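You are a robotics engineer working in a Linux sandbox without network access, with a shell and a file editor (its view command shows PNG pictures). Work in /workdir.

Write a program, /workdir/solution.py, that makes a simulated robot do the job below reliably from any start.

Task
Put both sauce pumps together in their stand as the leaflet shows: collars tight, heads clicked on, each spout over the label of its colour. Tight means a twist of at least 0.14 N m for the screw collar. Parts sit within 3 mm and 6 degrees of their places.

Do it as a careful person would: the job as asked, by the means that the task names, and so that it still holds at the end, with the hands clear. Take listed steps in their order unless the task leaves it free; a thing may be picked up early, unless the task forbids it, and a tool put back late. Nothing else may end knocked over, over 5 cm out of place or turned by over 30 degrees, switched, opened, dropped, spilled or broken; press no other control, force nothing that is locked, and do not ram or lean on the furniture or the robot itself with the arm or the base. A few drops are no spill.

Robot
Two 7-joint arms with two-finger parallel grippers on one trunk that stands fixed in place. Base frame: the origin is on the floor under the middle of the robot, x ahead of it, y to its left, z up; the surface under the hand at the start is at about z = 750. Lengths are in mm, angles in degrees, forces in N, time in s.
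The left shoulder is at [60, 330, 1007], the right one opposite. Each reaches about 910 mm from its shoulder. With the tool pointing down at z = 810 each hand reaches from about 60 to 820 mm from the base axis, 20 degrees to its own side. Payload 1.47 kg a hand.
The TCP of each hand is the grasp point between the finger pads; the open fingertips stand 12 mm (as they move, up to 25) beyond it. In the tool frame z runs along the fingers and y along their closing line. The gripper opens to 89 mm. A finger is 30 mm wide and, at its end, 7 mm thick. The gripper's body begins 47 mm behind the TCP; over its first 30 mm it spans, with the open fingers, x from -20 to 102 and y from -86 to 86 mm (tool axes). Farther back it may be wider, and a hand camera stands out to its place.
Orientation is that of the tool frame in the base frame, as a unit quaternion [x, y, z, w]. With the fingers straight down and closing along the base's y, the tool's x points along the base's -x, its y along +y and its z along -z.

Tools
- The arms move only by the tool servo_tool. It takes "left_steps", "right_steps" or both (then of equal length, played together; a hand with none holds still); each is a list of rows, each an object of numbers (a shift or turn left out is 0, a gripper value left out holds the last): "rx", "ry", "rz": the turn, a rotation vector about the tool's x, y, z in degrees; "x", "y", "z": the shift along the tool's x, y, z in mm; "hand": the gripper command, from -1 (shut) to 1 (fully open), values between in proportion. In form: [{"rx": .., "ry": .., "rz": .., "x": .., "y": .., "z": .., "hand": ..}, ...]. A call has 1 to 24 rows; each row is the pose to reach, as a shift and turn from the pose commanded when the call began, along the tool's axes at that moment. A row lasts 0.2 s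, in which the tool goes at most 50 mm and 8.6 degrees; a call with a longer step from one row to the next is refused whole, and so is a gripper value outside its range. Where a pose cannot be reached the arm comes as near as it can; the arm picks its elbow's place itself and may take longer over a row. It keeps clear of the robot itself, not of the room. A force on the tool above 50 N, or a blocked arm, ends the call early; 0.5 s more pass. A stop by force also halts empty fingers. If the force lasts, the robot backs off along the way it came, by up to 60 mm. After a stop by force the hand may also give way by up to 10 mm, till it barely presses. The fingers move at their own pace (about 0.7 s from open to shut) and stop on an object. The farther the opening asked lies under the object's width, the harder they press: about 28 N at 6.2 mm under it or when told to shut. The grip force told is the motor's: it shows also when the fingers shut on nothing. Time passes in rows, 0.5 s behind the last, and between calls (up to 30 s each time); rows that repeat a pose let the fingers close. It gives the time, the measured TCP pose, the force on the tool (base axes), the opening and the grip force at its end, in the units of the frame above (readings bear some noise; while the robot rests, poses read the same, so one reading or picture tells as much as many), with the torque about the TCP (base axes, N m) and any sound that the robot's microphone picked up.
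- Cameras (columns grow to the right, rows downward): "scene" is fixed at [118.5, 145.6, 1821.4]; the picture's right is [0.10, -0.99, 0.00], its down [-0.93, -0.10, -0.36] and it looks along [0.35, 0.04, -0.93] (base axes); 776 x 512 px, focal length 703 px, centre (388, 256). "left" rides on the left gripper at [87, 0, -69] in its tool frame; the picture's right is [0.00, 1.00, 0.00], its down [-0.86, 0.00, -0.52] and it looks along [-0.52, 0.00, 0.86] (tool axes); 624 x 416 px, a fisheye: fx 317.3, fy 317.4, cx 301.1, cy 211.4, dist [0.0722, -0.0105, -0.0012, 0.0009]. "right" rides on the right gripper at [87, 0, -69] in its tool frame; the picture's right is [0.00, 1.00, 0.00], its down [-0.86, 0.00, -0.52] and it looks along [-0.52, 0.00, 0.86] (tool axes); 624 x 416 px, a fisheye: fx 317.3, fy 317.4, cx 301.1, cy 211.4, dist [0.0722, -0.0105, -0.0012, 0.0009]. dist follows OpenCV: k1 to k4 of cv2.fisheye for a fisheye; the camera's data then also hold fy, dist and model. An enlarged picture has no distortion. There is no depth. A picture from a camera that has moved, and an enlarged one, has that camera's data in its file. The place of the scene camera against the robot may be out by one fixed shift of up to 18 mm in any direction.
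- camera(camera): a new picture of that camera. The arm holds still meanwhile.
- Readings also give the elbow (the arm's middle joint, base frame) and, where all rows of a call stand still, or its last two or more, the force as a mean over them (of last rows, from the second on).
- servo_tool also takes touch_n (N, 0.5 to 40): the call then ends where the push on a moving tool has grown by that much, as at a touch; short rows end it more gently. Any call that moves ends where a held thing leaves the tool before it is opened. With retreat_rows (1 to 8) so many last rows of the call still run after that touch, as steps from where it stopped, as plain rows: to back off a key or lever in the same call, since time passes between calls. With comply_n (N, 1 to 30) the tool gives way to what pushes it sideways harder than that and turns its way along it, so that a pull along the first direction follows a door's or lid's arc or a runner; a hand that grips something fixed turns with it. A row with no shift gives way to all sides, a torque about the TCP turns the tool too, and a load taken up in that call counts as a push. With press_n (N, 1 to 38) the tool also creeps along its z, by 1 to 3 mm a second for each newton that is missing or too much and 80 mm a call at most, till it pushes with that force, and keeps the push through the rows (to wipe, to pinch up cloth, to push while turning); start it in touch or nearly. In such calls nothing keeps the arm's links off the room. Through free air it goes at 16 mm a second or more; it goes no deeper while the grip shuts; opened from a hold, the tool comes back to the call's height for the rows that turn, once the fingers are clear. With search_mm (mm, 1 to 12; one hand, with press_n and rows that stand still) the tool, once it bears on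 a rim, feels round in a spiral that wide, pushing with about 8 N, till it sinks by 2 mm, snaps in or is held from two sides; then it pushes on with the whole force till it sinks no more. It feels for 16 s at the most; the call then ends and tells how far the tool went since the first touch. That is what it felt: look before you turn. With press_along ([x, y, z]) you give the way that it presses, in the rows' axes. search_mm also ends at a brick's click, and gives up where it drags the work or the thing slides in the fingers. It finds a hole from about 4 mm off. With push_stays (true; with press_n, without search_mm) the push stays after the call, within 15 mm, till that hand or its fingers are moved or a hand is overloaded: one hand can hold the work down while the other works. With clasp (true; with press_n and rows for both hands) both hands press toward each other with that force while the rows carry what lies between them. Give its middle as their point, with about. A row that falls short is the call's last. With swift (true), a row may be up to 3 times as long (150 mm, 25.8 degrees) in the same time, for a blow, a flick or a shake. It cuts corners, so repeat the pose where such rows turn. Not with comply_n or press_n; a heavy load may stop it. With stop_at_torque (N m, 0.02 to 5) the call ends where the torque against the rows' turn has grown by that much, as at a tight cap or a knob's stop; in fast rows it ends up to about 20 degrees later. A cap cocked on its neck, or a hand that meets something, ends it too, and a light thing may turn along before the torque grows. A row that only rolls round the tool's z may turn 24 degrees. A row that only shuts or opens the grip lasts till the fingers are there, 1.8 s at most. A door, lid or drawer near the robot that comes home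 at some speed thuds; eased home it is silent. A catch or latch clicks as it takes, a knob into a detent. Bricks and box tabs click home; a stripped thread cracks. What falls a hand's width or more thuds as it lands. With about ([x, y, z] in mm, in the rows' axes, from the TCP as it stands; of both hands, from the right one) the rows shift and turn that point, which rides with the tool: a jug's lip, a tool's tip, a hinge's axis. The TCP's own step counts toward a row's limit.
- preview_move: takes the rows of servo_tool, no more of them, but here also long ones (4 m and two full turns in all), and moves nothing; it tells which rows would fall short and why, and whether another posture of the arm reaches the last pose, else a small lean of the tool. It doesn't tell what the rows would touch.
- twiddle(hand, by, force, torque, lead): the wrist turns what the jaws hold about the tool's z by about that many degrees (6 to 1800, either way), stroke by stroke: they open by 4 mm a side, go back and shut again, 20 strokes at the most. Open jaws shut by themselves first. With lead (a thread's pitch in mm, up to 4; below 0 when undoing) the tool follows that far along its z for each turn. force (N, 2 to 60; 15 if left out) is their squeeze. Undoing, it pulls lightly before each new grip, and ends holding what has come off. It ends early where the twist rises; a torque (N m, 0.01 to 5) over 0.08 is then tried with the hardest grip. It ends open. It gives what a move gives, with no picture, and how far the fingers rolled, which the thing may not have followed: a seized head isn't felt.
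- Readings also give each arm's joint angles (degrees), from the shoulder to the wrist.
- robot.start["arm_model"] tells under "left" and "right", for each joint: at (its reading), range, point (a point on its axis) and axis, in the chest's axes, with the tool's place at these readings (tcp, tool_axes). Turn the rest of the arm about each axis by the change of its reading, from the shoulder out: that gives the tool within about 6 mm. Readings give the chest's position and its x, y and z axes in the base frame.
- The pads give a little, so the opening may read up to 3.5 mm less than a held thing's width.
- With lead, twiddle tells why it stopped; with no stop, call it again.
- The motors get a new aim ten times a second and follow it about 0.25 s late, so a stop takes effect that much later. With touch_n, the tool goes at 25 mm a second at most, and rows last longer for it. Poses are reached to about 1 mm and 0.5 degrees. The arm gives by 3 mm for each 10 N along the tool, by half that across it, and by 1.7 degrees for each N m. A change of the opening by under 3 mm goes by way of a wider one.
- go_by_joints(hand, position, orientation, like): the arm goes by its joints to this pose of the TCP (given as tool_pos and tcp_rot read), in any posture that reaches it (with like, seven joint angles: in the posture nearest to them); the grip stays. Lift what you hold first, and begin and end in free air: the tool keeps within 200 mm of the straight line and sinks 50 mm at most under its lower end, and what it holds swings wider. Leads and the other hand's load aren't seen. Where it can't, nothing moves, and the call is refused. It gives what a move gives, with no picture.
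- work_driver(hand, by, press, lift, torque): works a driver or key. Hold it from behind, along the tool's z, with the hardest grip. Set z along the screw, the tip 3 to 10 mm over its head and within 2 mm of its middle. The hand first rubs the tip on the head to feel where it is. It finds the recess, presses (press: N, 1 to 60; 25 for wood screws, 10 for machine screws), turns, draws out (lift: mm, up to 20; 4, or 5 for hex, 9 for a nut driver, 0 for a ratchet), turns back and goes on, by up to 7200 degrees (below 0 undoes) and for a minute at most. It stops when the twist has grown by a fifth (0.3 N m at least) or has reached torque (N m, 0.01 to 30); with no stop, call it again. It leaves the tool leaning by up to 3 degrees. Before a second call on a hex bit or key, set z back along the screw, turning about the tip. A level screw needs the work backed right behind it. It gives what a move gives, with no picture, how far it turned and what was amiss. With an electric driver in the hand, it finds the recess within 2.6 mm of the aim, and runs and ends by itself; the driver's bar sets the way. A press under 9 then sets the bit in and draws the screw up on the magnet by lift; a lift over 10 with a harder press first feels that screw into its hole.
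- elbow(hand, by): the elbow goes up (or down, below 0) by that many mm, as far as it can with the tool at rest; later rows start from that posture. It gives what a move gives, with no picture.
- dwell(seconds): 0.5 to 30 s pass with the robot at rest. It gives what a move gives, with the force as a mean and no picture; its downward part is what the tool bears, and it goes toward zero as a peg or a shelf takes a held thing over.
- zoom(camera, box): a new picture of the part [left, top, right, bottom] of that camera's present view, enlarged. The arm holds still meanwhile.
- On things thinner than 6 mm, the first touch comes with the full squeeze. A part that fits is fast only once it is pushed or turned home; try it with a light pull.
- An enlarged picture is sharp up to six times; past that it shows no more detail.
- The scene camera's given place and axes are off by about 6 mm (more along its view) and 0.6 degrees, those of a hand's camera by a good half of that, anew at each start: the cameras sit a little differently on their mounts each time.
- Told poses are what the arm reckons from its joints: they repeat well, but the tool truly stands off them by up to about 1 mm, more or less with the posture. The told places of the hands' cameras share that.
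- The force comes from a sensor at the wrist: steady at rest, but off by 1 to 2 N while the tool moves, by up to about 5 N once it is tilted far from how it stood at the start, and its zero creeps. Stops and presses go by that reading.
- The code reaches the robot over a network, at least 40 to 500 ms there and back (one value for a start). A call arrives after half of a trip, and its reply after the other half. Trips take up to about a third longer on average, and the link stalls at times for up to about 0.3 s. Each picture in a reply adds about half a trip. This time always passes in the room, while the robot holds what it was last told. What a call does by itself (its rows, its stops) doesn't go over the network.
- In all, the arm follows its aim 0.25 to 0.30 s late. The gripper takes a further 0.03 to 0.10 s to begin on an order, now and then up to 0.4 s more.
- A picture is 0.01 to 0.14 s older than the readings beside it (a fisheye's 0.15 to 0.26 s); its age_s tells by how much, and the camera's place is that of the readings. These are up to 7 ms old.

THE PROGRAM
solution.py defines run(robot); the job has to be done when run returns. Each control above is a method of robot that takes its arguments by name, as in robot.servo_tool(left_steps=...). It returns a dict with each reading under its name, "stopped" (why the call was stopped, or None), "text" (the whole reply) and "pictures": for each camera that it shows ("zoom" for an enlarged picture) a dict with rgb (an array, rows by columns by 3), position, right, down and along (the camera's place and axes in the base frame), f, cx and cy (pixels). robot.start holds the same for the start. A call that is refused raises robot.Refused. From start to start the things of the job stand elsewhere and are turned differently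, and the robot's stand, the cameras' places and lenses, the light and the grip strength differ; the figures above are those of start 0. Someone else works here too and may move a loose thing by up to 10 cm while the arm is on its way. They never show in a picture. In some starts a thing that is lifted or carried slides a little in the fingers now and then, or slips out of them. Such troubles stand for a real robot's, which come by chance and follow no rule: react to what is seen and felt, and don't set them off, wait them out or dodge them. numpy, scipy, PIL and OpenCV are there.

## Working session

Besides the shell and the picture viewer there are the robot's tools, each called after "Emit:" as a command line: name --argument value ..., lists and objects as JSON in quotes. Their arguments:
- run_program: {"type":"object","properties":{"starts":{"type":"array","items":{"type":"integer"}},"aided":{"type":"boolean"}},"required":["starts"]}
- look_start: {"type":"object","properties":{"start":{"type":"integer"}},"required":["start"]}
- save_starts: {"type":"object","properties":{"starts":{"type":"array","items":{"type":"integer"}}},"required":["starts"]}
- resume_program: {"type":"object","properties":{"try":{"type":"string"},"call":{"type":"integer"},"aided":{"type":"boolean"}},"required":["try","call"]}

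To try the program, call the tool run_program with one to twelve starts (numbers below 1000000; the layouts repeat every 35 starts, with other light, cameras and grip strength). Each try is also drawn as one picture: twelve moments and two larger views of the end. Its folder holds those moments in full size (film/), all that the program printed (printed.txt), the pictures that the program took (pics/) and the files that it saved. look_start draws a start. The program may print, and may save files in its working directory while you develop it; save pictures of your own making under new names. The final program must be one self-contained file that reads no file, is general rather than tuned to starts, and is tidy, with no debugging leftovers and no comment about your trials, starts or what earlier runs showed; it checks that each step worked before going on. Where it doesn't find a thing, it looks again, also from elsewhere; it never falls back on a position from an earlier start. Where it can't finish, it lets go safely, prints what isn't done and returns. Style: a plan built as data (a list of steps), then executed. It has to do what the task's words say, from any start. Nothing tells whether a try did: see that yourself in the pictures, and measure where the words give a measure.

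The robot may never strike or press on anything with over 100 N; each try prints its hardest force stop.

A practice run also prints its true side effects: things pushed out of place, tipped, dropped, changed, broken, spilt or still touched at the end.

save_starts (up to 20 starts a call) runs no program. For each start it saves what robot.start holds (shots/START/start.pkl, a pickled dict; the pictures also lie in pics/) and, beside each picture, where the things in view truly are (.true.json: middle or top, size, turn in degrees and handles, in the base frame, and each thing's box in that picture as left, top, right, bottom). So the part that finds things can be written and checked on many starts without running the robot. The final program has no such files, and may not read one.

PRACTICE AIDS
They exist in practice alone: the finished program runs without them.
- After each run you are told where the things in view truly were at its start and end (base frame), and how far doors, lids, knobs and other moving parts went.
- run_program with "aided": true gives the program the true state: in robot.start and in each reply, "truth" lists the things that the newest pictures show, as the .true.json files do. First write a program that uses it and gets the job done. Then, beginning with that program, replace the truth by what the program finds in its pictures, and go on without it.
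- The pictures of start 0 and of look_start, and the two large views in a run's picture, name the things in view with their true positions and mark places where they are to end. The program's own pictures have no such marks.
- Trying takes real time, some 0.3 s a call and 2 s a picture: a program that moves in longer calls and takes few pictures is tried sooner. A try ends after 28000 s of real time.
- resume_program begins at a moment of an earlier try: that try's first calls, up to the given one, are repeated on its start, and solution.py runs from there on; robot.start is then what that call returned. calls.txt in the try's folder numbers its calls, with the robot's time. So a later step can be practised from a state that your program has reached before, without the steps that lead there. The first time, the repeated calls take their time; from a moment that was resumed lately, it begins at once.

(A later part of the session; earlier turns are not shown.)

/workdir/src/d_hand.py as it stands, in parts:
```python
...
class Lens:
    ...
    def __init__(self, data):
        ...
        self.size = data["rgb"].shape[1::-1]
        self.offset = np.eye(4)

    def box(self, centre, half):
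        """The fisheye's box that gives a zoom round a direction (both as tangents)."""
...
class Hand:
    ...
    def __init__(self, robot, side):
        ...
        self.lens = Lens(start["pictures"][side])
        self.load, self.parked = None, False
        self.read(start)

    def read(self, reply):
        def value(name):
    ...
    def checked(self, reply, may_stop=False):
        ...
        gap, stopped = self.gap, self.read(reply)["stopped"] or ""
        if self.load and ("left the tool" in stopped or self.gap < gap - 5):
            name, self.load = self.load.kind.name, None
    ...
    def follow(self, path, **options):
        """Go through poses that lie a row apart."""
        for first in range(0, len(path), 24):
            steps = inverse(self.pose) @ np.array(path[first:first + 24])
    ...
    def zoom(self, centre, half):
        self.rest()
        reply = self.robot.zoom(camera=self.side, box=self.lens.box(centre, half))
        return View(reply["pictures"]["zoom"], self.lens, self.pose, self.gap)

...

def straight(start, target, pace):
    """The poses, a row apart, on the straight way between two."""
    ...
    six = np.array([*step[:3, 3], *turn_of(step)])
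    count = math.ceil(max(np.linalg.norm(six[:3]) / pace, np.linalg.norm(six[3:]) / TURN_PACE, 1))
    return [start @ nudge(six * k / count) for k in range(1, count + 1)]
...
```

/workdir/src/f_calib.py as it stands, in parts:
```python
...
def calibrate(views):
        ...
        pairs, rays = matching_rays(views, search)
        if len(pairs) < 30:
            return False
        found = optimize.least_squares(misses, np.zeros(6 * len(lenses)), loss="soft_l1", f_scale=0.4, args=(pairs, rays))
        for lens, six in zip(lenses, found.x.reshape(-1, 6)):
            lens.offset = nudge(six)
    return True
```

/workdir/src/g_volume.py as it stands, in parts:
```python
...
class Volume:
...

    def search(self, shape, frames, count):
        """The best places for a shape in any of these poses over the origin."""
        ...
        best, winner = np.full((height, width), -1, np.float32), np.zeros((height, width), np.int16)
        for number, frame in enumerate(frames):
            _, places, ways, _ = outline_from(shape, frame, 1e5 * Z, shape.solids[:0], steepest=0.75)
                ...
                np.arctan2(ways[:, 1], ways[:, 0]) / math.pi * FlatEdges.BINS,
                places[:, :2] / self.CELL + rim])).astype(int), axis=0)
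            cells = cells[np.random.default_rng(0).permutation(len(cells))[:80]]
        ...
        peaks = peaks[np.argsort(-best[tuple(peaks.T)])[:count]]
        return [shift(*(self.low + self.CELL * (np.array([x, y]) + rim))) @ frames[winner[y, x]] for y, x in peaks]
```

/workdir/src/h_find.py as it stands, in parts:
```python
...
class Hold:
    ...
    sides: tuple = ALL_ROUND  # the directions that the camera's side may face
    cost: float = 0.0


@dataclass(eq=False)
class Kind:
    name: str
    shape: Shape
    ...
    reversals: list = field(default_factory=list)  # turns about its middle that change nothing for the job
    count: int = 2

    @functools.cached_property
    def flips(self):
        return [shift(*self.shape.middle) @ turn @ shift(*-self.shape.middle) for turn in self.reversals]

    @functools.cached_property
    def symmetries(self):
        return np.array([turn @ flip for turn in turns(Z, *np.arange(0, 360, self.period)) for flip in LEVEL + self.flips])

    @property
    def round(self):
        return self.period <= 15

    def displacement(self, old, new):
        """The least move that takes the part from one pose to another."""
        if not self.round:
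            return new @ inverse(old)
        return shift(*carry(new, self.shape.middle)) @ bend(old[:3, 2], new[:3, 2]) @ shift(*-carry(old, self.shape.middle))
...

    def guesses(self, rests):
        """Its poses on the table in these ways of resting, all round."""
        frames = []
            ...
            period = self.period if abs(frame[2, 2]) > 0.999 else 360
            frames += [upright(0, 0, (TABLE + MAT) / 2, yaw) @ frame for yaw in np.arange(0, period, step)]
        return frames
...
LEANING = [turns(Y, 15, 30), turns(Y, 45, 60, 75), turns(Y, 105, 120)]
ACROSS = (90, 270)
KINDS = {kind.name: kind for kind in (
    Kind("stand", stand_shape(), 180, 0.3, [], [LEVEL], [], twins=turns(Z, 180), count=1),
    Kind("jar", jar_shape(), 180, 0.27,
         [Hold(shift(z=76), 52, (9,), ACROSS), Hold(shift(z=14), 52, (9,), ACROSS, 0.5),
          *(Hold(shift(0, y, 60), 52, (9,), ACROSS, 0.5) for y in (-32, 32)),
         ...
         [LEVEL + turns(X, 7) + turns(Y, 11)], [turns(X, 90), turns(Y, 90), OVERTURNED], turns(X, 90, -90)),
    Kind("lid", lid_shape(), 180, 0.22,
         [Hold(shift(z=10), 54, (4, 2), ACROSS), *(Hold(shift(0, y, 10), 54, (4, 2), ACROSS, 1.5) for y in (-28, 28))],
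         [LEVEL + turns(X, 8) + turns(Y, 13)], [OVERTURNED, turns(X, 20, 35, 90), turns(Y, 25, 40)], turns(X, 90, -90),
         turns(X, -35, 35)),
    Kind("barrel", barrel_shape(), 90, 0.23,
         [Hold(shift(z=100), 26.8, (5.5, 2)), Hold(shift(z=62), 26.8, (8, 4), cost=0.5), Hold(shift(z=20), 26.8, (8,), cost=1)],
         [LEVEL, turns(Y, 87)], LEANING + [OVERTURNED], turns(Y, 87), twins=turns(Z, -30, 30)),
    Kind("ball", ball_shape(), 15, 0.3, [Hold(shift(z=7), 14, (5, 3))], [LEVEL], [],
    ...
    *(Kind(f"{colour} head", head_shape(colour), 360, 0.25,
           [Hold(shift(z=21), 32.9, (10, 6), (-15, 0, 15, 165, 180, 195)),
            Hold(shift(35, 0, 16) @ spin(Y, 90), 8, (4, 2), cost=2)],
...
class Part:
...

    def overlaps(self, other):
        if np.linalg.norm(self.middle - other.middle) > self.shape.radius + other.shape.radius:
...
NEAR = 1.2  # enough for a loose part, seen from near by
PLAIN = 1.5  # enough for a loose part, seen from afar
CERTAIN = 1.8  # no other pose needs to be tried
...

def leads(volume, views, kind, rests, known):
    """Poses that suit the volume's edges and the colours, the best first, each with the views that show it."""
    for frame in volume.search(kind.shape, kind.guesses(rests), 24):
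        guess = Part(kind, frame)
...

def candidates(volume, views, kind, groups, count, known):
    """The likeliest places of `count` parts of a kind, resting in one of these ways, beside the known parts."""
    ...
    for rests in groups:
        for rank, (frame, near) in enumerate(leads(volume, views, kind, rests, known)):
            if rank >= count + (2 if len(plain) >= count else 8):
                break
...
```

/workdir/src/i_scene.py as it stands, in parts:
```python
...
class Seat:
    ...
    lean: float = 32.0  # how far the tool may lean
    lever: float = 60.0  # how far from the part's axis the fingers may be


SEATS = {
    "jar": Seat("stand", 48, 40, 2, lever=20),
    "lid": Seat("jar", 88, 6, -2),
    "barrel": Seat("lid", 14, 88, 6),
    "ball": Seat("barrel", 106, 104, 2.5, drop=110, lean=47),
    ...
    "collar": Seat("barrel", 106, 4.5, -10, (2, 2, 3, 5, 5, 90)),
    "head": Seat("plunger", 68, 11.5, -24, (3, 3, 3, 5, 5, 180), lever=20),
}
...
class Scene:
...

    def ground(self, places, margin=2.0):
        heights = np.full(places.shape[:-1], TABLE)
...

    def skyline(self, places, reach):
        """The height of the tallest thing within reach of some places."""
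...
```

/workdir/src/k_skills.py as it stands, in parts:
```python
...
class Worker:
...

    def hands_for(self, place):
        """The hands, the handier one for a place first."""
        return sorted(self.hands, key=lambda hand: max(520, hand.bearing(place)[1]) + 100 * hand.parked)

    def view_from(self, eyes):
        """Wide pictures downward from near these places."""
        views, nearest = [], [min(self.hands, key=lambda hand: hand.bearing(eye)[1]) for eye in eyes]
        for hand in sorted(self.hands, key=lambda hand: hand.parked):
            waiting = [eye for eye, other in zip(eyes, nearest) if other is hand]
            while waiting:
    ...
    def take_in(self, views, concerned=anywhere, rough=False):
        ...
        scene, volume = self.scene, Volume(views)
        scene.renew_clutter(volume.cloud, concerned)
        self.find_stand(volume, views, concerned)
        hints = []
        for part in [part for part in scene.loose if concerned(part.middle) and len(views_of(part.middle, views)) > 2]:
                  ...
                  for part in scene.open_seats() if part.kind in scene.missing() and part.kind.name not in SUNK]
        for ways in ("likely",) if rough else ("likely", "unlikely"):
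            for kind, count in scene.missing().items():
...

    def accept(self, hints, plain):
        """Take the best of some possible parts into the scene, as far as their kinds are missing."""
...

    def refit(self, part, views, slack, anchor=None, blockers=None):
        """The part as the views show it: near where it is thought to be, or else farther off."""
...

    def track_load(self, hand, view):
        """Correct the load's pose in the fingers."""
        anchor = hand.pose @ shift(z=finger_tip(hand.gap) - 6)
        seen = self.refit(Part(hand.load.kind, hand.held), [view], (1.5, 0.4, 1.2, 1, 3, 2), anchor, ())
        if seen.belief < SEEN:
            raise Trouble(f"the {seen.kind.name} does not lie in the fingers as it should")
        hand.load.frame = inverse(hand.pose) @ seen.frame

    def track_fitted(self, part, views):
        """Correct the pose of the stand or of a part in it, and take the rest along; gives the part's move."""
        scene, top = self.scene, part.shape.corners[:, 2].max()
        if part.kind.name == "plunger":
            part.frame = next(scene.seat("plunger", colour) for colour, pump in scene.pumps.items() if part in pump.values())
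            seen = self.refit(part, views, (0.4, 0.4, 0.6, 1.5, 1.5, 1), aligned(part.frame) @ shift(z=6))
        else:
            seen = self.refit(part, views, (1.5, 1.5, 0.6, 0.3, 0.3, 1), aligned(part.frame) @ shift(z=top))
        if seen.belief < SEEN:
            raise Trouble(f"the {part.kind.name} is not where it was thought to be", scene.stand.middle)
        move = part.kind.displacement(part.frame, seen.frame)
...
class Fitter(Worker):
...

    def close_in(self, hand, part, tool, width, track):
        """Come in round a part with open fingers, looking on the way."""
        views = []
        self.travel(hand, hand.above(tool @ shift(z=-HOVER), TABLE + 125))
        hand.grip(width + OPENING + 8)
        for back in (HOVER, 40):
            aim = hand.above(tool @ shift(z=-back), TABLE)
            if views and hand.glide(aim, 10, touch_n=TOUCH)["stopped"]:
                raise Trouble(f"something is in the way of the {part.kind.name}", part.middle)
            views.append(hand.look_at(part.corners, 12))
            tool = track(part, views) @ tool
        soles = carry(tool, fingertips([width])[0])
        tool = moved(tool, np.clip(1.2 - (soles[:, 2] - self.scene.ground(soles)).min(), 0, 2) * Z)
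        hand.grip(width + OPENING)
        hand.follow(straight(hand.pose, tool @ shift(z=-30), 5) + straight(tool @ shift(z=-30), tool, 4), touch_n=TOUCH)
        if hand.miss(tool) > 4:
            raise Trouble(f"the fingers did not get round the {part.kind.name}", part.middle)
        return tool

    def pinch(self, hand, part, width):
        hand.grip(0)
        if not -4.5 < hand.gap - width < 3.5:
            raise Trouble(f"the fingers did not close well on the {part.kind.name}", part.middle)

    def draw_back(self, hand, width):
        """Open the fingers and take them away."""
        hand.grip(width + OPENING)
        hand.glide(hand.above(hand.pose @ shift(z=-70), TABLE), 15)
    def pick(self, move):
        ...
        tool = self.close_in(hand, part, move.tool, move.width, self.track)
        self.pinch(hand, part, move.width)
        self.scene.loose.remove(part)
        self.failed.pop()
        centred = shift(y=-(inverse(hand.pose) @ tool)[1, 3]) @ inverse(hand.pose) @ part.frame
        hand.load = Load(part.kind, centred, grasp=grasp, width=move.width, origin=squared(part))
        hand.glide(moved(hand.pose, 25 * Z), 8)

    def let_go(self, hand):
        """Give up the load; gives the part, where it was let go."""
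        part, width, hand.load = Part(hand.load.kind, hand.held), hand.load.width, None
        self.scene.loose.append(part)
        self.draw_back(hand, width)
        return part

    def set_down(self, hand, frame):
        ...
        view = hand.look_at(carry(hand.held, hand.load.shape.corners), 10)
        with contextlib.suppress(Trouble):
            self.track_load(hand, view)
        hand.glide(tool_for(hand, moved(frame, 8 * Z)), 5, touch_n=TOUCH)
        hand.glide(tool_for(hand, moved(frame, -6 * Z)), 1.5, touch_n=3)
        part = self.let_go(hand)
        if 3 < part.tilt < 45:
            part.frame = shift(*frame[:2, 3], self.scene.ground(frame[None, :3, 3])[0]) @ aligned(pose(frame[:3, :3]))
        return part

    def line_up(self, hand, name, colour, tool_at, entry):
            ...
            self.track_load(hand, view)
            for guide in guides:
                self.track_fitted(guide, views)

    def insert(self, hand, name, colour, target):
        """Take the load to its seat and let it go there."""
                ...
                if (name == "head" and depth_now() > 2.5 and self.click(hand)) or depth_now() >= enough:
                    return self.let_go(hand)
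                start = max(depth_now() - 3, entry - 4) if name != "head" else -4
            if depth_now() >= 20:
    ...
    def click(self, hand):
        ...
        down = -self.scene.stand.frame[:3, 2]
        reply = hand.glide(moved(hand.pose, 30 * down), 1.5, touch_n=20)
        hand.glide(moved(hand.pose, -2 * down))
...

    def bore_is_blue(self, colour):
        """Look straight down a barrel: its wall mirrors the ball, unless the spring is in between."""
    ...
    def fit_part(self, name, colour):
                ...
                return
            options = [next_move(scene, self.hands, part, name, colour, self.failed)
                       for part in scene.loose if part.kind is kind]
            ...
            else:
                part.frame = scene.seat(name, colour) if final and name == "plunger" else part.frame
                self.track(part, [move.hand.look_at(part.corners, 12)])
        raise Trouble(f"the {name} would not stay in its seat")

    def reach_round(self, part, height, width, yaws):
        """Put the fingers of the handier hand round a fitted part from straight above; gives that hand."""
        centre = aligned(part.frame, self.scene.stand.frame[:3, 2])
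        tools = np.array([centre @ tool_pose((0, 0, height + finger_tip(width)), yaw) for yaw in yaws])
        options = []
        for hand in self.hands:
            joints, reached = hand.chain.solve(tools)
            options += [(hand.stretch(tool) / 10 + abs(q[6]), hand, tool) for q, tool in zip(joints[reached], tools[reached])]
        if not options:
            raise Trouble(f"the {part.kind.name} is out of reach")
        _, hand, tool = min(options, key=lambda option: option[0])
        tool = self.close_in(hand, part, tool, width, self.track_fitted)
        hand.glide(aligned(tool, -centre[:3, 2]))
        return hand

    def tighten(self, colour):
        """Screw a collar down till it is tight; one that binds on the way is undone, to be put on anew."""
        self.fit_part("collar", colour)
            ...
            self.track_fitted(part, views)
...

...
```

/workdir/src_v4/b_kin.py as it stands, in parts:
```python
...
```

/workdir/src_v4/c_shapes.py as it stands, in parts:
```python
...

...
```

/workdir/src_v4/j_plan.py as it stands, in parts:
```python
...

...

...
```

```bash
cd /workdir; python3 - <<'E'
from ed import *
# --- kinematics, paths
sub('b','ELBOW_LEAST = 34.0','ELBOW_LEAST = 30.0')
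sub('d','''        self.offset = np.eye(4)

    def box''','''        self.offset, self.known = np.eye(4), False

    def box''')
sub('d','''        """Go through poses that lie a row apart."""
''','''        """Go through poses, a row each where they lie near enough together."""
        path = [step for start, end in zip([self.pose, *path], path) for step in straight(start, end, 45, 8)]
''')
sub('d','''def straight(start, target, pace):''','''def straight(start, target, pace, turn_pace=TURN_PACE):''')
sub('d','np.linalg.norm(six[3:]) / TURN_PACE, 1))','np.linalg.norm(six[3:]) / turn_pace, 1))')
sub('d','''        self.load, self.parked = None, False
        self.read(start)
''','''        self.load, self.parked = None, False
        self.read(start)
        self.tare = self.force  # as read at the last picture
''')
sub('d','''        self.rest()
        reply = self.robot.zoom''','''        self.rest()
        self.tare = self.force
        reply = self.robot.zoom''')
# --- calibration
sub('f','''        if len(pairs) < 30:
            return False
''','''        if len(pairs) < 30:
            return
''')
sub('f','''        for lens, six in zip(lenses, found.x.reshape(-1, 6)):
            lens.offset = nudge(six)
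    return True
''','''        for number, (lens, six) in enumerate(zip(lenses, found.x.reshape(-1, 6))):
            lens.offset, lens.known = nudge(six), (which[pairs] == number).any(axis=1).sum() >= 80
''')
# --- volume search in a window
block('g','    def search(self','        for number, frame in enumerate(frames):','''    def search(self, shape, frames, count, region=None):
        """The best places for a shape in any of these poses over the origin: anywhere, or among some points."""
        rim = math.ceil(shape.radius / self.CELL) + 1
        first, last = np.full(2, rim), np.array(self.size) - rim
        if region is not None:
            cells = ((region[:, :2] - self.low) / self.CELL).astype(int)
            first, last = np.maximum(first, cells.min(axis=0)), np.minimum(last, cells.max(axis=0))
        width, height = last - first
        if min(width, height) < 8:
            return []
        best, winner = np.full((height, width), -1, np.float32), np.zeros((height, width), np.int16)
''')
sub('g','places[:, :2] / self.CELL + rim])','places[:, :2] / self.CELL + first])')
sub('g','(np.array([x, y]) + rim))','(first + (x, y)))')
# --- kinds
sub('h','''    cost: float = 0.0


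@dataclass(eq=False)
class Kind:''','''    cost: float = 0.0
    pitches: tuple = ALL_ROUND  # how far the tool may be swung about the fingers' closing line


@dataclass(eq=False)
class Kind:''')
sub('h','''    count: int = 2

''','''    count: int = 2
    weight: float = 0.3  # N

''')
sub('h','''    def guesses(self, rests):
        """Its poses on the table in these ways of resting, all round."""''','''    @functools.cached_property
    def tumbled(self):
        """Groups of all the ways in which it may be propped up."""
        if self.round:
            return []
        return [[bend(carry(spin(Y, tilt), Z) @ spin(Z, turn)[:3, :3], Z)
                 for tilt in tilts for turn in np.arange(0, self.period, 360 / round(18 * math.sin(math.radians(tilt))))]
                for tilts in ((20, 40), (60,), (77,), (90,), (103,), (120,), (140, 160))]

    def guesses(self, rests, level):
        """Its poses on a level in these ways of resting, all round."""''')
sub('h','upright(0, 0, (TABLE + MAT) / 2, yaw) @ frame','upright(0, 0, level, yaw) @ frame')
block('h','         [Hold(shift(z=76), 52, (9,), ACROSS)','    Kind("lid"','''         [Hold(shift(z=66), 52, (12, 2), ACROSS), Hold(shift(z=22), 52, (12, 2), ACROSS, 0.5),
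          *(Hold(shift(0, y, 60), 52, (9,), ACROSS, 0.5) for y in (-32, 32)),
          *(Hold(shift(0, y, 80), 2.5, (5, 2), (0, 180), 3) for y in (-44.75, 44.75)),
          *(Hold(shift(26 * side, 0, 44) @ spin(Y, 90 * side), 88, (SNUG_DEPTH,), ACROSS, 4, (-45, -30, -15, 0, 15, 30, 45))
            for side in (-1, 1))],
         [LEVEL + turns(X, 7) + turns(Y, 11)], [turns(X, 90), turns(Y, 90), OVERTURNED],
         turns(X, 90, -90) + turns(Y, 90, -90), weight=0.6),
''')
sub('h','''ACROSS = (90, 270)
''','''ACROSS = (90, 270)
SNUG_DEPTH = 18.0  # how far the fingers reach down a part that all but fills their opening
''')
sub('h','''         turns(X, -35, 35)),''','''         turns(X, -35, 35), weight=0.6),''')
sub('h','twins=turns(Z, -30, 30)),','twins=turns(Z, -30, 30), weight=1.3),')
sub('h','(-15, 0, 15, 165, 180, 195)),','(-15, 0, 15, 165, 180, 195), pitches=(-7, 7, *ALL_ROUND)),')
sub('h','PLAIN = 1.5 ','PLAIN = 1.6 ')
sub('h','''def leads(volume, views, kind, rests, known):''','''def leads(volume, views, kind, rests, known, level, region):''')
sub('h','kind.guesses(rests), 24)','kind.guesses(rests, level), 24, region)')
sub('h','def candidates(volume, views, kind, groups, count, known):','def candidates(volume, views, kind, groups, count, known, level=(TABLE + MAT) / 2, region=None):')
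sub('h','leads(volume, views, kind, rests, known)):\n            if rank >= count + (2 if len(plain) >= count else 8):','leads(volume, views, kind, rests, known, level, region)):\n            if rank >= count + (2 if len(plain) >= count or len(groups) > 4 else 8):')
# --- scene
sub('i','''    lever: float = 60.0  # how far from the part's axis the fingers may be
''','''    lever: float = 60.0  # how far from the part's axis the fingers may be
    sight: float = 0.0  # how far off that axis the camera has to be to see the part's foot
''')
sub('i','Seat("stand", 48, 40, 2, lever=20)','Seat("stand", 48, 40, 2, lever=20, sight=24)')
sub('i','Seat("lid", 14, 88, 6)','Seat("lid", 14, 88, 6, sight=20)')
sub('i','(3, 3, 3, 5, 5, 180), lever=20)','(3, 3, 3, 5, 5, 180), lean=9, lever=20)')
block('i','    def ground(self','    def skyline','''    def decks(self):
        """The level tops of the stand and the lids in it, each as its corners and height."""
        lids = [pump["lid"] for pump in self.pumps.values() if "lid" in pump]
        return [(part.corners, part.frame[2, 3] + height) for part, height in
                [(self.stand, SEATS["jar"].rim), *((lid, SEATS["barrel"].rim) for lid in lids)] if part]

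    def ground(self, places, margin=2.0):
        heights = np.full(places.shape[:-1], TABLE)
        for outline, height in [(mat, MAT) for mat in self.mats] + self.decks():
            heights[inside(outline, places) > -margin] = height
        return heights

''')
# --- planning
block('j','class Room:','        offsets = np.einsum','''def opened(width):
    return round(min(width + OPENING, OPEN_GAP))


class Room:
    """Distances from the space that the gripper sweeps as it comes in along its fingers, and maybe shuts them."""

    LOW, HIGH, CELL = np.array([-90, -120, -170]), np.array([146, 120, 60]), 2.0

    def __init__(self, gap, shutting=False):
        xs, ys, zs = (np.arange(a, b + 1, self.CELL) for a, b in zip(self.LOW, self.HIGH))
        between = Shape().block((-15, 15), (-gap / 2, gap / 2), (-40, finger_tip(gap)), False)
        solids = np.vstack([gripper_shape(gap).solids] + [between.solids] * shutting)
''')
sub('j','self.field = (self.CELL * ndimage.distance_transform_edt(zs > front)).astype(np.float32)','self.field = np.minimum(4 * self.CELL * ndimage.distance_transform_edt(zs > front), 255).astype(np.uint8)')
sub('j','''        return self.field.ravel()[np.ravel_multi_index(np.moveaxis(cells, -1, 0), self.field.shape, mode="clip")]
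''','''        return self.field.ravel()[np.ravel_multi_index(np.moveaxis(cells, -1, 0), self.field.shape, mode="clip")] / np.float32(4)
''')
block('j','        return np.concatenate([3 * np.log1p','@functools.lru_cache(maxsize=None)\ndef grasps_of','''        batches = (self.distances(tools[k:k + 100], points) for k in range(0, len(tools), 100))
        return np.concatenate([3 * np.log1p((np.exp(-gaps / 3) + 3 * (gaps == 0)).sum(axis=1)) for gaps in batches])


room_for = functools.lru_cache(maxsize=16)(Room)


''')
sub('j','for pitch in range(-180, 180, 15)])','for pitch in hold.pitches])')
sub('j','for gap in (hold.width + 4, hold.width + OPENING):\n                tools = tools[room_for(round(gap))','for gap in (opened(hold.width + 4 - OPENING), opened(hold.width)):\n                tools = tools[room_for(gap)')
sub('j','round(width + OPENING)\n        costs[these] += room_for(gap).crowding','opened(width)\n        costs[these] += room_for(gap, True).crowding')
sub('j','''    lever: float = np.inf
''','''    lever: float = np.inf
    sight: float = 0.0
''')
sub('j','''    return tools, np.where(allowed, goal.costs + rise / 30, np.inf) + posture_costs(hand, tools, goal.lean)
''','''    blind = np.maximum(0, goal.sight - np.degrees(np.arccos(unit((grasps @ MOUNT)[:, :3, 3])[:, 2:]))) / 4
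    return tools, np.where(allowed, goal.costs + rise / 30 + blind, np.inf) + posture_costs(hand, tools, goal.lean)
''')
sub('j','seat.lean, seat.drop, seat.lever)','seat.lean, seat.drop, seat.lever, seat.sight)')
sub('j','& (grasp_costs < 4)','& (grasp_costs < 5)')
# --- skills
sub('k','''    def hands_for(self, place):
        """The hands, the handier one for a place first."""
        return sorted(self.hands, key''','''    @property
    def sighted(self):
        """The hands whose cameras' true places are known."""
        return [hand for hand in self.hands if hand.lens.known] or self.hands

    def hands_for(self, place):
        """The hands, the handier one for a place first."""
        return sorted(self.sighted, key''')
sub('k','[min(self.hands, key=lambda hand: hand.bearing(eye)[1]) for eye in eyes]','[min(hands, key=lambda hand: hand.bearing(eye)[1]) for eye in eyes]')
sub('k','''        views, nearest = [], [min''','''        hands = self.hands if self.scene.area is None else self.sighted
        views, nearest = [], [min''')
sub('k','for hand in sorted(self.hands, key=lambda hand: hand.parked):\n            waiting','for hand in sorted(hands, key=lambda hand: hand.parked):\n            waiting')
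block('k','        for ways in ("likely",) if rough','        scene.renew_clutter(volume.cloud, concerned)\n\n    def find_stand','''        settled = scene.area is not None
        searches = [(("likely",), ()), (("unlikely",), ())][:2 - rough]
        if settled:
            searches += [(("likely", "unlikely"), deck[::-1]) for deck in scene.decks()] + [(("tumbled",), ())]
        for number, (ways, where) in enumerate(searches):
            for kind, count in scene.missing().items():
                groups = [rests for way in ways for rests in getattr(kind, way) if kind is not KINDS["stand"]]
                hints += candidates(volume, views, kind, groups, count, scene.parts, *where)
            self.accept(hints, views, SEEN if rough else np.inf if settled or number else PLAIN)
            hints = []
''')
block('k','    def accept(self','    def refit','''    def accept(self, hints, views, plain):
        """Take the best of some possible parts into the scene, as far as their kinds are missing."""
        scene, refuted = self.scene, []
        for part in sorted(hints, key=by_merit, reverse=True):
            alike = [other for other in refuted if other.kind is part.kind]
            if not part.possible or part.kind not in scene.missing() or any(map(part.overlaps, scene.parts + alike)):
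                continue
            if part.belief >= plain:
                scene.loose.append(part)
            elif plain > SEEN and len(alike) < 2:
                seen = scrutinise(part, self.close_ups(part.corners), scene.parts)
                afar = examine(part.kind, seen.frame, views_of(seen.middle, views), (1, 1, 1.5, 1, 1, 1), scene.parts, 4)
                real = seen.possible and seen.belief >= NEAR and afar.belief >= 0.9 * min(1, part.belief)
                scene.loose.append(seen) if real and not any(map(seen.overlaps, scene.parts)) else refuted.append(part)

''')
sub('h','''    def overlaps(self, other):''','''    @property
    def possible(self):
        return self.belief >= POSSIBLE and self.corners[:, 2].min() > TABLE - 6

    def overlaps(self, other):''')
block('k','    def track_load(self','    def track_fitted','''    def track_load(self, hand, view):
        """Correct the load's pose in the fingers, where it may have slid or swung."""
        kind, closing, slack = hand.load.kind, hand.pose[:3, 1], (1.5, 0.4, 1.2, 1, 3, 2)
        anchor = hand.pose @ shift(z=finger_tip(hand.gap) - 6)
        seen = self.refit(Part(kind, hand.held), [view], slack, anchor, ())
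        slides = [moved(anchor @ spin(Y, swing) @ inverse(anchor) @ hand.held, -drop * unit(Z - closing[2] * closing))
                  for drop in (0, 6, 12, 18, 24) for swing in (-30, -15, 0, 15, 30)]
        slid = max((examine(kind, frame, [view], (2.5, 0.4, 2.5, 1, 6, 2), (), 8, anchor) for frame in slides),
                   key=lambda part: part.belief)
        if slid.belief > 1.2 * seen.belief:
            seen = self.refit(slid, [view], slack, anchor, ())
        if seen.belief < SEEN:
            raise Trouble(f"the {kind.name} does not lie in the fingers as it should")
        hand.load.frame = inverse(hand.pose) @ seen.frame

''')
sub('k','''        else:
            seen = self.refit(part, views, (1.5, 1.5, 0.6, 0.3, 0.3, 1), aligned(part.frame) @ shift(z=top))
''','''        else:
            sway = 2 if "head" in part.kind.name else 0.3
            seen = self.refit(part, views, (1.5, 1.5, 0.6, sway, sway, 1), aligned(part.frame) @ shift(z=top))
''')
block('k','    def close_in(self','    def pinch','''    def close_in(self, hand, part, tool, width, track):
        """Come in round a part with open fingers, looking on the way.

        A part that all but fills the opening is entered at a slant, the finger at its open end first.
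        """
        views, pivot = [], shift(z=finger_tip(width) - SNUG_DEPTH)
        slant = 18 * np.sign(tool[:3, 1] @ part.frame[:3, 2]) * (width + 4 > OPEN_GAP)
        entry = pivot @ spin(X, slant) @ inverse(pivot)
        self.travel(hand, hand.above(tool @ entry @ shift(z=-HOVER), TABLE + 125))
        hand.grip(width + OPENING + 8)
        for back in (HOVER, 40):
            aim = hand.above(tool @ entry @ shift(z=-back), TABLE)
            if views and hand.glide(aim, 10, touch_n=TOUCH)["stopped"]:
                raise Trouble(f"something is in the way of the {part.kind.name}", part.middle)
            views.append(hand.look_at(part.corners, 12))
            tool = track(part, views) @ tool
        soles = carry(tool, fingertips([width])[0])
        tool = moved(tool, np.clip(1.2 - (soles[:, 2] - self.scene.ground(soles)).min(), 0, 2) * Z)
        hand.grip(width + OPENING)
        before = tool @ entry @ shift(z=-30)
        hand.follow(straight(hand.pose, before, 5) + straight(before, tool @ entry, 4) + straight(tool @ entry, tool, 4, 2),
                    touch_n=TOUCH)
        if hand.miss(tool) > 4:
            raise Trouble(f"the fingers did not get round the {part.kind.name}", part.middle)
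        return tool

''')
block('k','        self.pinch(hand, part, move.width)\n','    def let_go','''        self.pinch(hand, part, move.width)
        gripped = hand.pose
        hand.glide(moved(gripped, 6 * Z), 3)
        if np.linalg.norm(hand.force - hand.tare) > part.kind.weight + 1.7:
            hand.glide(gripped, 3)
            raise Trouble(f"something else comes along with the {part.kind.name}", part.middle)
        self.scene.loose.remove(part)
        self.failed.pop()
        centred = shift(y=-(inverse(gripped) @ tool)[1, 3]) @ inverse(gripped) @ part.frame
        hand.load = Load(part.kind, centred, grasp=grasp, width=move.width, origin=squared(part))
        hand.glide(moved(hand.pose, 20 * Z), 8)

''')
sub('k','''        part = self.let_go(hand)
        if 3 < part.tilt < 45:
            part.frame = shift(*frame[:2, 3], self.scene.ground(frame[None, :3, 3])[0]) @ aligned(pose(frame[:3, :3]))
        return part
''','''        return self.let_go(hand)
''')
sub('k','''            for guide in guides:
                self.track_fitted(guide, views)
''','''            for guide in guides:
                with contextlib.suppress(*[Trouble] * (guide.kind.name == "collar")):
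                    self.track_fitted(guide, views)
''')
block('k','        reply = hand.glide(moved(hand.pose, 30 * down), 1.5, touch_n=20)','    def bore_is_blue','''        for force in (14, 22, 30):
            text = hand.glide(moved(hand.pose, 34 * down), 1.5, touch_n=force)["text"]
            if "snap" in text or "click" in text:
                return True
        return False

''')
sub('k','next_move(scene, self.hands, part','next_move(scene, self.sighted, part')
sub('k','''                part.frame = scene.seat(name, colour) if final and name == "plunger" else part.frame
''','''                if final and name == "plunger":
                    part.frame = scene.seat(name, colour)
                elif not final and 3 < part.tilt < 45:
                    part.frame = aligned(move.target)
                    part.frame[2, 3] = scene.ground(move.target[None, :3, 3])[0]
''')
block('k','    def reach_round','    def tighten','''    def reach_round(self, part, height, width, yaws):
        """Put the fingers of the handier hand round a fitted part, as straight from above as it reaches; gives that hand."""
        centre = aligned(part.frame, self.scene.stand.frame[:3, 2]) @ shift(z=height + 6)
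        options = []
        for hand, lean in itertools.product(self.sighted, range(5)):
            tip = pose(None, centre[:3, 3])
            tilted = tip @ spin(heading(hand.bearing(centre[:3, 3])[0] - 90), lean) @ inverse(tip) @ centre
            tools = np.array([tilted @ tool_pose((0, 0, finger_tip(width) - 6), yaw) for yaw in yaws])
            joints, reached = hand.chain.solve(tools @ shift(z=-10))
            options += [(100 * lean + hand.stretch(tool) / 10 + abs(q[6]) / 2, hand, tool)
                        for q, tool in zip(joints[reached], tools[reached])]
        if not options:
            raise Trouble(f"the {part.kind.name} is out of reach")
        _, hand, tool = min(options, key=lambda option: option[0])
        hand.glide(aligned(self.close_in(hand, part, tool, width, self.track_fitted), tool[:3, 2]))
        return hand

''')
sub('k','''        for part in (scene.pumps[colour]["barrel"], collar):
            self.track_fitted(part, views)
''','''        with contextlib.suppress(Trouble):
            self.track_fitted(scene.pumps[colour]["barrel"], views)
            self.track_fitted(collar, views)
''')
block('k','    def aim_spout',None,'''    def aim_spout(self, colour):
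        """See how a head sits, and turn it till it is level with its spout over the label."""
        scene, head = self.scene, self.scene.pumps[colour]["head"]
        for allowed in (2.5, 3.5, 4.5, 5.5):
            views = self.close_ups(np.vstack([scene.stand.corners, head.corners]))
            for part in (scene.stand, head):
                self.track_fitted(part, views)
            error = scene.misfit(head, "head", colour)[3:]
            if np.linalg.norm(error * (0.7, 0.7, 1)) < allowed:
                return
            hand = self.reach_round(head, 11, 32.9, (0, 180))
            self.pinch(hand, head, 32.9)
            cap = head.frame @ shift(z=21)
            move = pose(scene.seat("head", colour)[:3, :3], cap[:3, 3]) @ inverse(cap)
            hand.glide(move @ hand.pose, touch_n=10)
            head.frame = move @ head.frame
            self.draw_back(hand, 32.9)
        raise Trouble("the spout would not stay over its label")
''')
E
grep -n "track_fitted(self" -A22 src/k_skills.py
```

```text
209:    def track_fitted(self, part, views):
210-        """Correct the pose of the stand or of a part in it, and take the rest along; gives the part's move."""
211-        scene, top = self.scene, part.shape.corners[:, 2].max()
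212-        if part.kind.name == "plunger":
213-            part.frame = next(scene.seat("plunger", colour) for colour, pump in scene.pumps.items() if part in pump.values())
214-            seen = self.refit(part, views, (0.4, 0.4, 0.6, 1.5, 1.5, 1), aligned(part.frame) @ shift(z=6))
215-        else:
216-            sway = 2 if "head" in part.kind.name else 0.3
217-            seen = self.refit(part, views, (1.5, 1.5, 0.6, sway, sway, 1), aligned(part.frame) @ shift(z=top))
218-        if seen.belief < SEEN:
219-            raise Trouble(f"the {part.kind.name} is not where it was thought to be", scene.stand.middle)
220-        move = part.kind.displacement(part.frame, seen.frame)
221-        if part is scene.stand:
222-            scene.place_stand(seen.frame)
223-            return move
224-        if part.kind.name != "plunger":
225-            scene.place_stand(moved(scene.stand.frame, (seen.frame - part.frame)[:3, 3] * (1, 1, 0)))
226-        part.frame = seen.frame
227-        return move
228-
229-
230-# ---------------------------------------------------------------- handling the parts
231-
```

```bash
cd /workdir; python3 - <<'E'
from ed import *
sub('d','self.gap < gap - 5):','self.gap < max(gap, self.load.width) - 5):')
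block('i','    def decks(self','    def ground','''    def decks(self):
        """The level tops of the stand and of the jars or lids in it, each as its corners and height."""
        tops = [self.stand] + [pump.get("lid") or pump.get("jar") for pump in self.pumps.values()]
        rims = {seat.guide: seat.rim for seat in SEATS.values()}
        return [(part.corners, part.frame[2, 3] + rims[part.kind.name]) for part in tops if part]

''')
E
cat > t_plan.py <<'E'
from devlib import *
class FakeRobot:
    def __init__(s,n): s.start=pickle.load(open(f'shots/{n%35}/start.pkl','rb'))
def desc(m,part):
    if m is None: return 'None'
    g=inverse(part.frame)@m.tool; t=m.target@inverse(squared(part))@m.tool
    return f'{m.cost:.1f} {m.hand.side[0]} w{m.width} lean {angle(m.tool[:3,2],-Z):.0f}->{angle(t[:3,2],-Z):.0f} tip {carry(g,[0,0,finger_tip(m.width)]).round()} to {m.target[:3,3].round()} t{Part(part.kind,m.target).tilt:.0f}'
def setup(run,state=1):
    R=Run(run); S=R.scene(R.R['states'][state]['scene']); F=FakeRobot(int(run.split('start')[1])); return S,[Hand(F,'left'),Hand(F,'right')]
def route(S,H,p,name,colour,verbose=True):
    out=[]
    for k in range(5):
        t1=time.time(); m,direct=next_move(S,H,p,name,colour,[])
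        out.append(f'{time.time()-t1:.0f}s '+desc(m,p))
        if direct or m is None: break
        p.frame=m.target
        if 3<p.tilt<45: p.frame=aligned(m.target); p.frame[2,3]=S.ground(m.target[None,:3,3])[0]
    return out
if __name__=='__main__':
  for run in sys.argv[1:]:
    S,H=setup(run); print(run)
    for name in SEATS:
        for colour in POCKETS:
            c=[p for p in S.loose if p.kind is kind_for(name,colour)]
            if not c: continue
            p=c[0]; print(f'  {name} {p.middle.round()} t{p.tilt:.0f}',' | '.join(route(S,H,p,name,colour)))
            S.loose.remove(p); S.pumps[colour][name]=Part(p.kind,S.seat(name,colour))
E
cat > t_lyjar.py <<'E'
from t_plan import *
S,H=setup('019_start9'); jar=[p for p in S.loose if p.kind.name=='jar'][0]
for xy in ((520,370),(780,420),(700,600)):
    for yaw in (0,60,120,180,270):
        jar.frame=upright(*xy,S.ground(np.array([[*xy,0.]]))[0],yaw)@jar.kind.resting(spin(Y,90))
        print(xy,yaw,' | '.join(route(S,H,jar,'jar','red')),flush=True)
E
export OMP_NUM_THREADS=1 OPENBLAS_NUM_THREADS=1; (python3 t_lyjar.py > v/ly.txt 2>&1 &); timeout 300 python3 t_plan.py 019_start10 019_start18 019_start14; cat v/ly.txt
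```

```text
(520, 370) 0 9s 26.4 l w88.0 lean 15->15 tip [-6.  6. 44.] to [346. 191. 776.] t90 | 2s 18.9 l w2.5 lean 45->45 tip [ 6. 45. 83.] to [384. 169. 750.] t0 | 1s 0.6 l w52.0 lean 0->0 tip [-0.  0. 54.] to [555. 127. 758.] t0
(520, 370) 60 2s 13.9 l w2.5 lean 45->45 tip [ 8. 45. 81.] to [384. 169. 750.] t0 | 0s 0.6 l w52.0 lean 0->0 tip [-0.  0. 54.] to [555. 127. 758.] t0
(520, 370) 120 2s 23.4 l w88.0 lean 0->0 tip [-8. -0. 44.] to [422. 147. 776.] t90 | 1s 22.4 l w88.0 lean 0->0 tip [-8. -0. 44.] to [422. 147. 776.] t90 | 1s 22.4 l w88.0 lean 0->0 tip [-8. -0. 44.] to [422. 147. 776.] t90 | 1s 22.4 l w88.0 lean 0->0 tip [-8. -0. 44.] to [422. 147. 776.] t90 | 2s 22.4 l w88.0 lean 0->0 tip [-8. -0. 44.] to [422. 147. 776.] t90
(520, 370) 180 2s 15.1 l w2.5 lean 45->45 tip [  8. -45.  81.] to [384. 169. 750.] t0 | 0s 0.6 l w52.0 lean 0->0 tip [-0.  0. 54.] to [555. 127. 758.] t0
(520, 370) 270 1s 15.4 r w2.5 lean 45->45 tip [  8. -45.  81.] to [384. 169. 750.] t0 | 0s 0.5 l w52.0 lean 0->0 tip [-0.  0. 54.] to [555. 127. 758.] t0
(780, 420) 0 0s None
(780, 420) 60 1s 23.8 l w88.0 lean 15->15 tip [-9. -5. 44.] to [422. 147. 776.] t90 | 1s 22.4 l w88.0 lean 0->0 tip [-8. -0. 44.] to [422. 147. 776.] t90 | 1s 22.4 l w88.0 lean 0->0 tip [-8. -0. 44.] to [422. 147. 776.] t90 | 1s 22.4 l w88.0 lean 0->0 tip [-8. -0. 44.] to [422. 147. 776.] t90 | 1s 22.4 l w88.0 lean 0->0 tip [-8. -0. 44.] to [422. 147. 776.] t90
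(780, 420) 120 1s 13.4 l w2.5 lean 45->45 tip [ 8. 45. 81.] to [384. 169. 750.] t0 | 0s 0.6 l w52.0 lean 0->0 tip [-0.  0. 54.] to [555. 127. 758.] t0
(780, 420) 180 2s 23.7 l w2.5 lean 45->45 tip [  8. -45.  81.] to [384. 169. 750.] t0 | 0s 0.6 l w52.0 lean 0->0 tip [-0.  0. 54.] to [555. 127. 758.] t0
(780, 420) 270 1s 14.6 l w2.5 lean 45->45 tip [  8. -45.  81.] to [384. 169. 750.] t0 | 0s 0.6 l w52.0 lean 0->0 tip [-0.  0. 54.] to [555. 127. 758.] t0
(700, 600) 0 1s 28.5 l w88.0 lean 0->0 tip [ -8. -11.  44.] to [422. 147. 776.] t90 | 1s 22.4 l w88.0 lean 0->0 tip [-8. -0. 44.] to [422. 147. 776.] t90 | 1s 22.4 l w88.0 lean 0->0 tip [-8. -0. 44.] to [422. 147. 776.] t90 | 2s 22.4 l w88.0 lean 0->0 tip [-8. -0. 44.] to [422. 147. 776.] t90 | 2s 22.4 l w88.0 lean 0->0 tip [-8. -0. 44.] to [422. 147. 776.] t90
(700, 600) 60 1s 29.5 l w88.0 lean 45->45 tip [-21. -21.  44.] to [428. 169. 796.] t90 | 1s 15.7 l w52.0 lean 0->0 tip [-0. -2. 66.] to [406. 207. 796.] t90 | 1s 9.5 l w52.0 lean 45->45 tip [ 0. -8. 58.] to [384. 169. 750.] t0 | 0s 0.3 l w52.0 lean 0->0 tip [ 0. -0. 54.] to [555. 127. 758.] t0
(700, 600) 120 1s 31.6 l w2.5 lean 45->45 tip [ 8. 45. 81.] to [384. 169. 750.] t0 | 0s 0.6 l w52.0 lean 0->0 tip [-0.  0. 54.] to [555. 127. 758.] t0
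(700, 600) 180 2s 22.2 l w2.5 lean 45->45 tip [ 6. 45. 83.] to [384. 169. 750.] t0 | 0s 0.6 l w52.0 lean 0->0 tip [-0.  0. 54.] to [555. 127. 758.] t0
(700, 600) 270 2s 13.7 l w2.5 lean 45->45 tip [ 8. 45. 81.] to [384. 169. 750.] t0 | 0s 0.6 l w52.0 lean 0->0 tip [-0.  0. 54.] to [555. 127. 758.] t0
```

```bash
cd /workdir; python3 - <<'E'
from ed import *
block('j','def resting_goal','def next_move','''def roomy_spots(scene, hands, part, onward):
    """A few free places to set a part down, with their costs."""
    spots, room = scene.free_spots(part)
    costs = REGRASP + 60 / room + np.linalg.norm(spots - part.middle, axis=1) / 600
    handy = np.min([np.abs(np.linalg.norm((spots - hand.chain.shoulder)[:, :2], axis=1) - 500).clip(150) / 15
                    + onward[hand].min() for hand in hands], axis=0)
    chosen = []
    for k in np.argsort(costs + handy):
        if len(chosen) < 8 and all(np.linalg.norm(spots[k] - spots[other]) > 70 for other in chosen):
            chosen.append(k)
    return spots[chosen], costs[chosen]


def resting_goal(scene, hands, part, rests, onward):
    """Free places to set a part down, rated by the way on from there; `onward` rates each hand's grasps."""
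    grasps, widths, grasp_costs = grasps_of(part.kind)
    spots, costs = roomy_spots(scene, hands, part, onward)
    places = np.array([upright(*spot, yaw) for spot in spots for yaw in range(0, 360, 30)]).reshape(-1, 4, 4)
    obstacles, frames, ratings = scene.obstacles(scene.others(part)), [], []
    for rest in rests:
        way, tipping = part.kind.resting(rest), angle(rest[:3, 2], Z) * (rest[2, 2] > 0.7)
        picks = (aligned(way) if tipping else way) @ grasps
        soles = np.einsum("nj,nkj->nk", picks[:, 2, :3], fingertips(widths)).min(axis=1) + picks[:, 2, 3]
        apt = np.flatnonzero((picks[:, 2, 2] < -0.5) & (np.abs(picks[:, 2, 1]) < 0.2) & (soles > 0.3))
        rating = np.full(len(places), np.inf)
        for hand in hands if len(apt) else ():
            tools = places[:, None] @ picks[apt]
            rough = posture_costs(hand, tools, STEEPEST) + (onward[hand] + grasp_costs)[apt]
            i, j = np.repeat(np.arange(len(places)), 3), np.resize(np.argsort(rough, axis=1)[:, :3], 3 * len(places))
            i, j = i[np.isfinite(rough[i, j])], j[np.isfinite(rough[i, j])]
            if len(i):
                np.minimum.at(rating, i, rough[i, j] + access_costs(scene, hand, tools[i, j], widths[apt[j]], obstacles, 40))
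        rolls = turns(Z, *np.arange(0, 360, max(part.kind.period, 90))) if rest[2, 2] < 0.999 else LEVEL
        for roll, flip in itertools.product(rolls, LEVEL + part.kind.flips[:1]):
            frames.append(places @ way @ roll @ flip)
            ratings.append(np.repeat(costs, 12) + tipping / 8 + rating)
    frames = np.concatenate(frames)
    return Goal(frames, np.concatenate(ratings), scene.ground(frames[:, :3, 3]) + 1, obstacles, STEEPEST)


''')
sub('t_plan.py',"' | '.join(route(S,H,p,name,colour)))","' | '.join(route(S,H,p,name,colour)),flush=True)")
E
export OMP_NUM_THREADS=1 OPENBLAS_NUM_THREADS=1; (timeout 200 python3 t_lyjar.py > v/ly.txt 2>&1 &); timeout 150 python3 t_plan.py 019_start10 019_start18; cat v/ly.txt
```

```text
019_start10
  jar [801. 589. 800.] t6 8s 11.5 l w2.5 lean 32->30 tip [-3. 45. 76.] to [746. 463. 758.] t0 | 0s 1.7 l w52.0 lean 15->15 tip [ 0.  3. 54.] to [734. 145. 758.] t0
  jar [712. 599. 798.] t5 3s 7.4 l w52.0 lean 11->15 tip [  0. -34.  51.] to [746. 463. 758.] t0 | 0s 2.1 l w52.0 lean 15->15 tip [-0. -9. 56.] to [760. 233. 758.] t0
  lid [608. 497. 766.] t0 2s 1.3 l w54 lean 15->15 tip [-0. -7.  8.] to [734. 145. 840.] t0
  lid [653. 366. 766.] t0 0s 1.3 l w54 lean 15->15 tip [0. 7. 8.] to [760. 233. 840.] t0
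  barrel [ 598. -338.  803.] t0 12s 9.6 r w26.8 lean 0->0 tip [ 2. -6. 94.] to [611.  58. 750.] t0 | 1s 1.1 l w26.8 lean 15->15 tip [ 0.  0. 98.] to [734. 145. 766.] t0
  barrel [791. -74. 811.] t0 9s 14.1 l w26.8 lean 30->30 tip [  4.  -4. 101.] to [760. 233. 766.] t0
  ball [757.  48. 759.] t0 9s 7.7 l w14 lean 15->8 tip [1. 0. 4.] to [735. 146. 768.] t0
  ball [606. 154. 758.] t0 2s 4.6 l w14 lean 0->15 tip [5. 3. 2.] to [761. 234. 768.] t0
  spring [ 628. -134.  791.] t1 4s 2.7 l w18.6 lean 15->15 tip [ 0. -2. 47.] to [734. 145. 775.] t0
  spring [ 756. -240.  783.] t1 16s 11.9 r w18.6 lean 1->0 tip [ 8. -8. 11.] to [611.  43. 750.] t0 | 1s 2.5 l w18.6 lean 15->15 tip [ 1.  2. 47.] to [760. 233. 775.] t0
  plunger [525.  56. 784.] t0 2s 0.6 l w10.0 lean 15->15 tip [-1. -2. 52.] to [734. 145. 837.] t0
  plunger [640. -75. 792.] t0 1s 0.8 l w10.0 lean 15->15 tip [ 0. -2. 52.] to [760. 233. 837.] t0
  collar [550. 174. 758.] t1 1s 1.1 l w37.2 lean 14->15 tip [0. 1. 7.] to [734. 145. 868.] t0
  collar [ 525. -225.  762.] t16 18s 7.6 l w37.2 lean 8->15 tip [1. 1. 4.] to [760. 233. 868.] t0
  head [ 754. -321.  762.] t1 3s 5.7 r w32.9 lean 8->7 tip [-1.  0. 11.] to [532.  68. 750.] t0 | 0s 0.9 l w32.9 lean 7->7 tip [ 1. -0. 11.] to [734. 145. 894.] t0
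  head [ 678. -321.  762.] t0 6s 8.4 r w32.9 lean 7->7 tip [-9.  3. 10.] to [498.  88. 750.] t0 | 0s 1.2 l w32.9 lean 7->7 tip [ 1.  0. 11.] to [760. 233. 894.] t0
019_start18
  jar [449. 425. 801.] t0 1s 0.4 l w52.0 lean 0->0 tip [ 0. -0. 54.] to [472. 190. 758.] t0
  jar [626. 568. 799.] t6 0s 1.9 l w52.0 lean 6->0 tip [-0.  6. 54.] to [500. 278. 758.] t0
  lid [616. 452. 764.] t7 1s 2.1 l w54 lean 7->0 tip [ 0. 28.  6.] to [472. 190. 840.] t0
  lid [344. 136. 759.] t0 0s 2.9 l w54 lean 0->0 tip [ 0. 34.  6.] to [500. 278. 840.] t0
  barrel [621. -53. 804.] t0 20s 8.5 r w26.8 lean 0->0 tip [11. -3. 94.] to [472. 190. 766.] t0
  barrel [ 456. -225.  811.] t0 16s 8.9 l w26.8 lean 0->0 tip [ 8.  8. 94.] to [500. 278. 766.] t0
(520, 370) 0 9s 26.8 l w88.0 lean 15->15 tip [-6.  6. 44.] to [406. 207. 776.] t90 | 5s 13.0 l w2.5 lean 45->45 tip [ 8. 45. 81.] to [384. 169. 750.] t0 | 0s 0.6 l w52.0 lean 0->0 tip [-0.  0. 54.] to [555. 127. 758.] t0
(520, 370) 60 3s 13.9 l w2.5 lean 45->45 tip [ 8. 45. 81.] to [384. 169. 750.] t0 | 0s 0.6 l w52.0 lean 0->0 tip [-0.  0. 54.] to [555. 127. 758.] t0
(520, 370) 120 3s 23.7 l w2.5 lean 45->45 tip [  8. -45.  81.] to [384. 169. 750.] t0 | 0s 0.6 l w52.0 lean 0->0 tip [-0.  0. 54.] to [555. 127. 758.] t0
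(520, 370) 180 4s 15.1 l w2.5 lean 45->45 tip [  8. -45.  81.] to [384. 169. 750.] t0 | 0s 0.6 l w52.0 lean 0->0 tip [-0.  0. 54.] to [555. 127. 758.] t0
(520, 370) 270 4s 15.4 r w2.5 lean 45->45 tip [  8. -45.  81.] to [384. 169. 750.] t0 | 0s 0.5 l w52.0 lean 0->0 tip [-0.  0. 54.] to [555. 127. 758.] t0
(780, 420) 0 3s None
(780, 420) 60 3s 24.3 l w88.0 lean 15->15 tip [-9. -5. 44.] to [406. 207. 776.] t90 | 4s 13.0 l w2.5 lean 45->45 tip [ 8. 45. 81.] to [384. 169. 750.] t0 | 0s 0.6 l w52.0 lean 0->0 tip [-0.  0. 54.] to [555. 127. 758.] t0
(780, 420) 120 3s 13.4 l w2.5 lean 45->45 tip [ 8. 45. 81.] to [384. 169. 750.] t0 | 0s 0.6 l w52.0 lean 0->0 tip [-0.  0. 54.] to [555. 127. 758.] t0
(780, 420) 180 2s 23.7 l w2.5 lean 45->45 tip [  8. -45.  81.] to [384. 169. 750.] t0 | 0s 0.6 l w52.0 lean 0->0 tip [-0.  0. 54.] to [555. 127. 758.] t0
(780, 420) 270 2s 14.6 l w2.5 lean 45->45 tip [  8. -45.  81.] to [384. 169. 750.] t0 | 0s 0.6 l w52.0 lean 0->0 tip [-0.  0. 54.] to [555. 127. 758.] t0
(700, 600) 0 4s 28.9 l w88.0 lean 0->0 tip [ -8. -11.  44.] to [406. 207. 776.] t90 | 5s 13.0 l w2.5 lean 45->45 tip [ 8. 45. 81.] to [384. 169. 750.] t0 | 0s 0.6 l w52.0 lean 0->0 tip [-0.  0. 54.] to [555. 127. 758.] t0
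(700, 600) 60 3s 30.4 l w88.0 lean 45->45 tip [-21. -21.  44.] to [346. 191. 796.] t90 | 5s 10.1 r w52.0 lean 45->45 tip [ 0. 26. 54.] to [384. 169. 750.] t0 | 0s 0.3 l w52.0 lean 0->0 tip [ 0. -0. 54.] to [555. 127. 758.] t0
(700, 600) 120 3s 31.6 l w2.5 lean 45->45 tip [ 8. 45. 81.] to [384. 169. 750.] t0 | 0s 0.6 l w52.0 lean 0->0 tip [-0.  0. 54.] to [555. 127. 758.] t0
(700, 600) 180 4s 22.2 l w2.5 lean 45->45 tip [ 6. 45. 83.] to [384. 169. 750.] t0 | 0s 0.6 l w52.0 lean 0->0 tip [-0.  0. 54.] to [555. 127. 758.] t0
(700, 600) 270 3s 13.7 l w2.5 lean 45->45 tip [ 8. 45. 81.] to [384. 169. 750.] t0 | 0s 0.6 l w52.0 lean 0->0 tip [-0.  0. 54.] to [555. 127. 758.] t0
```

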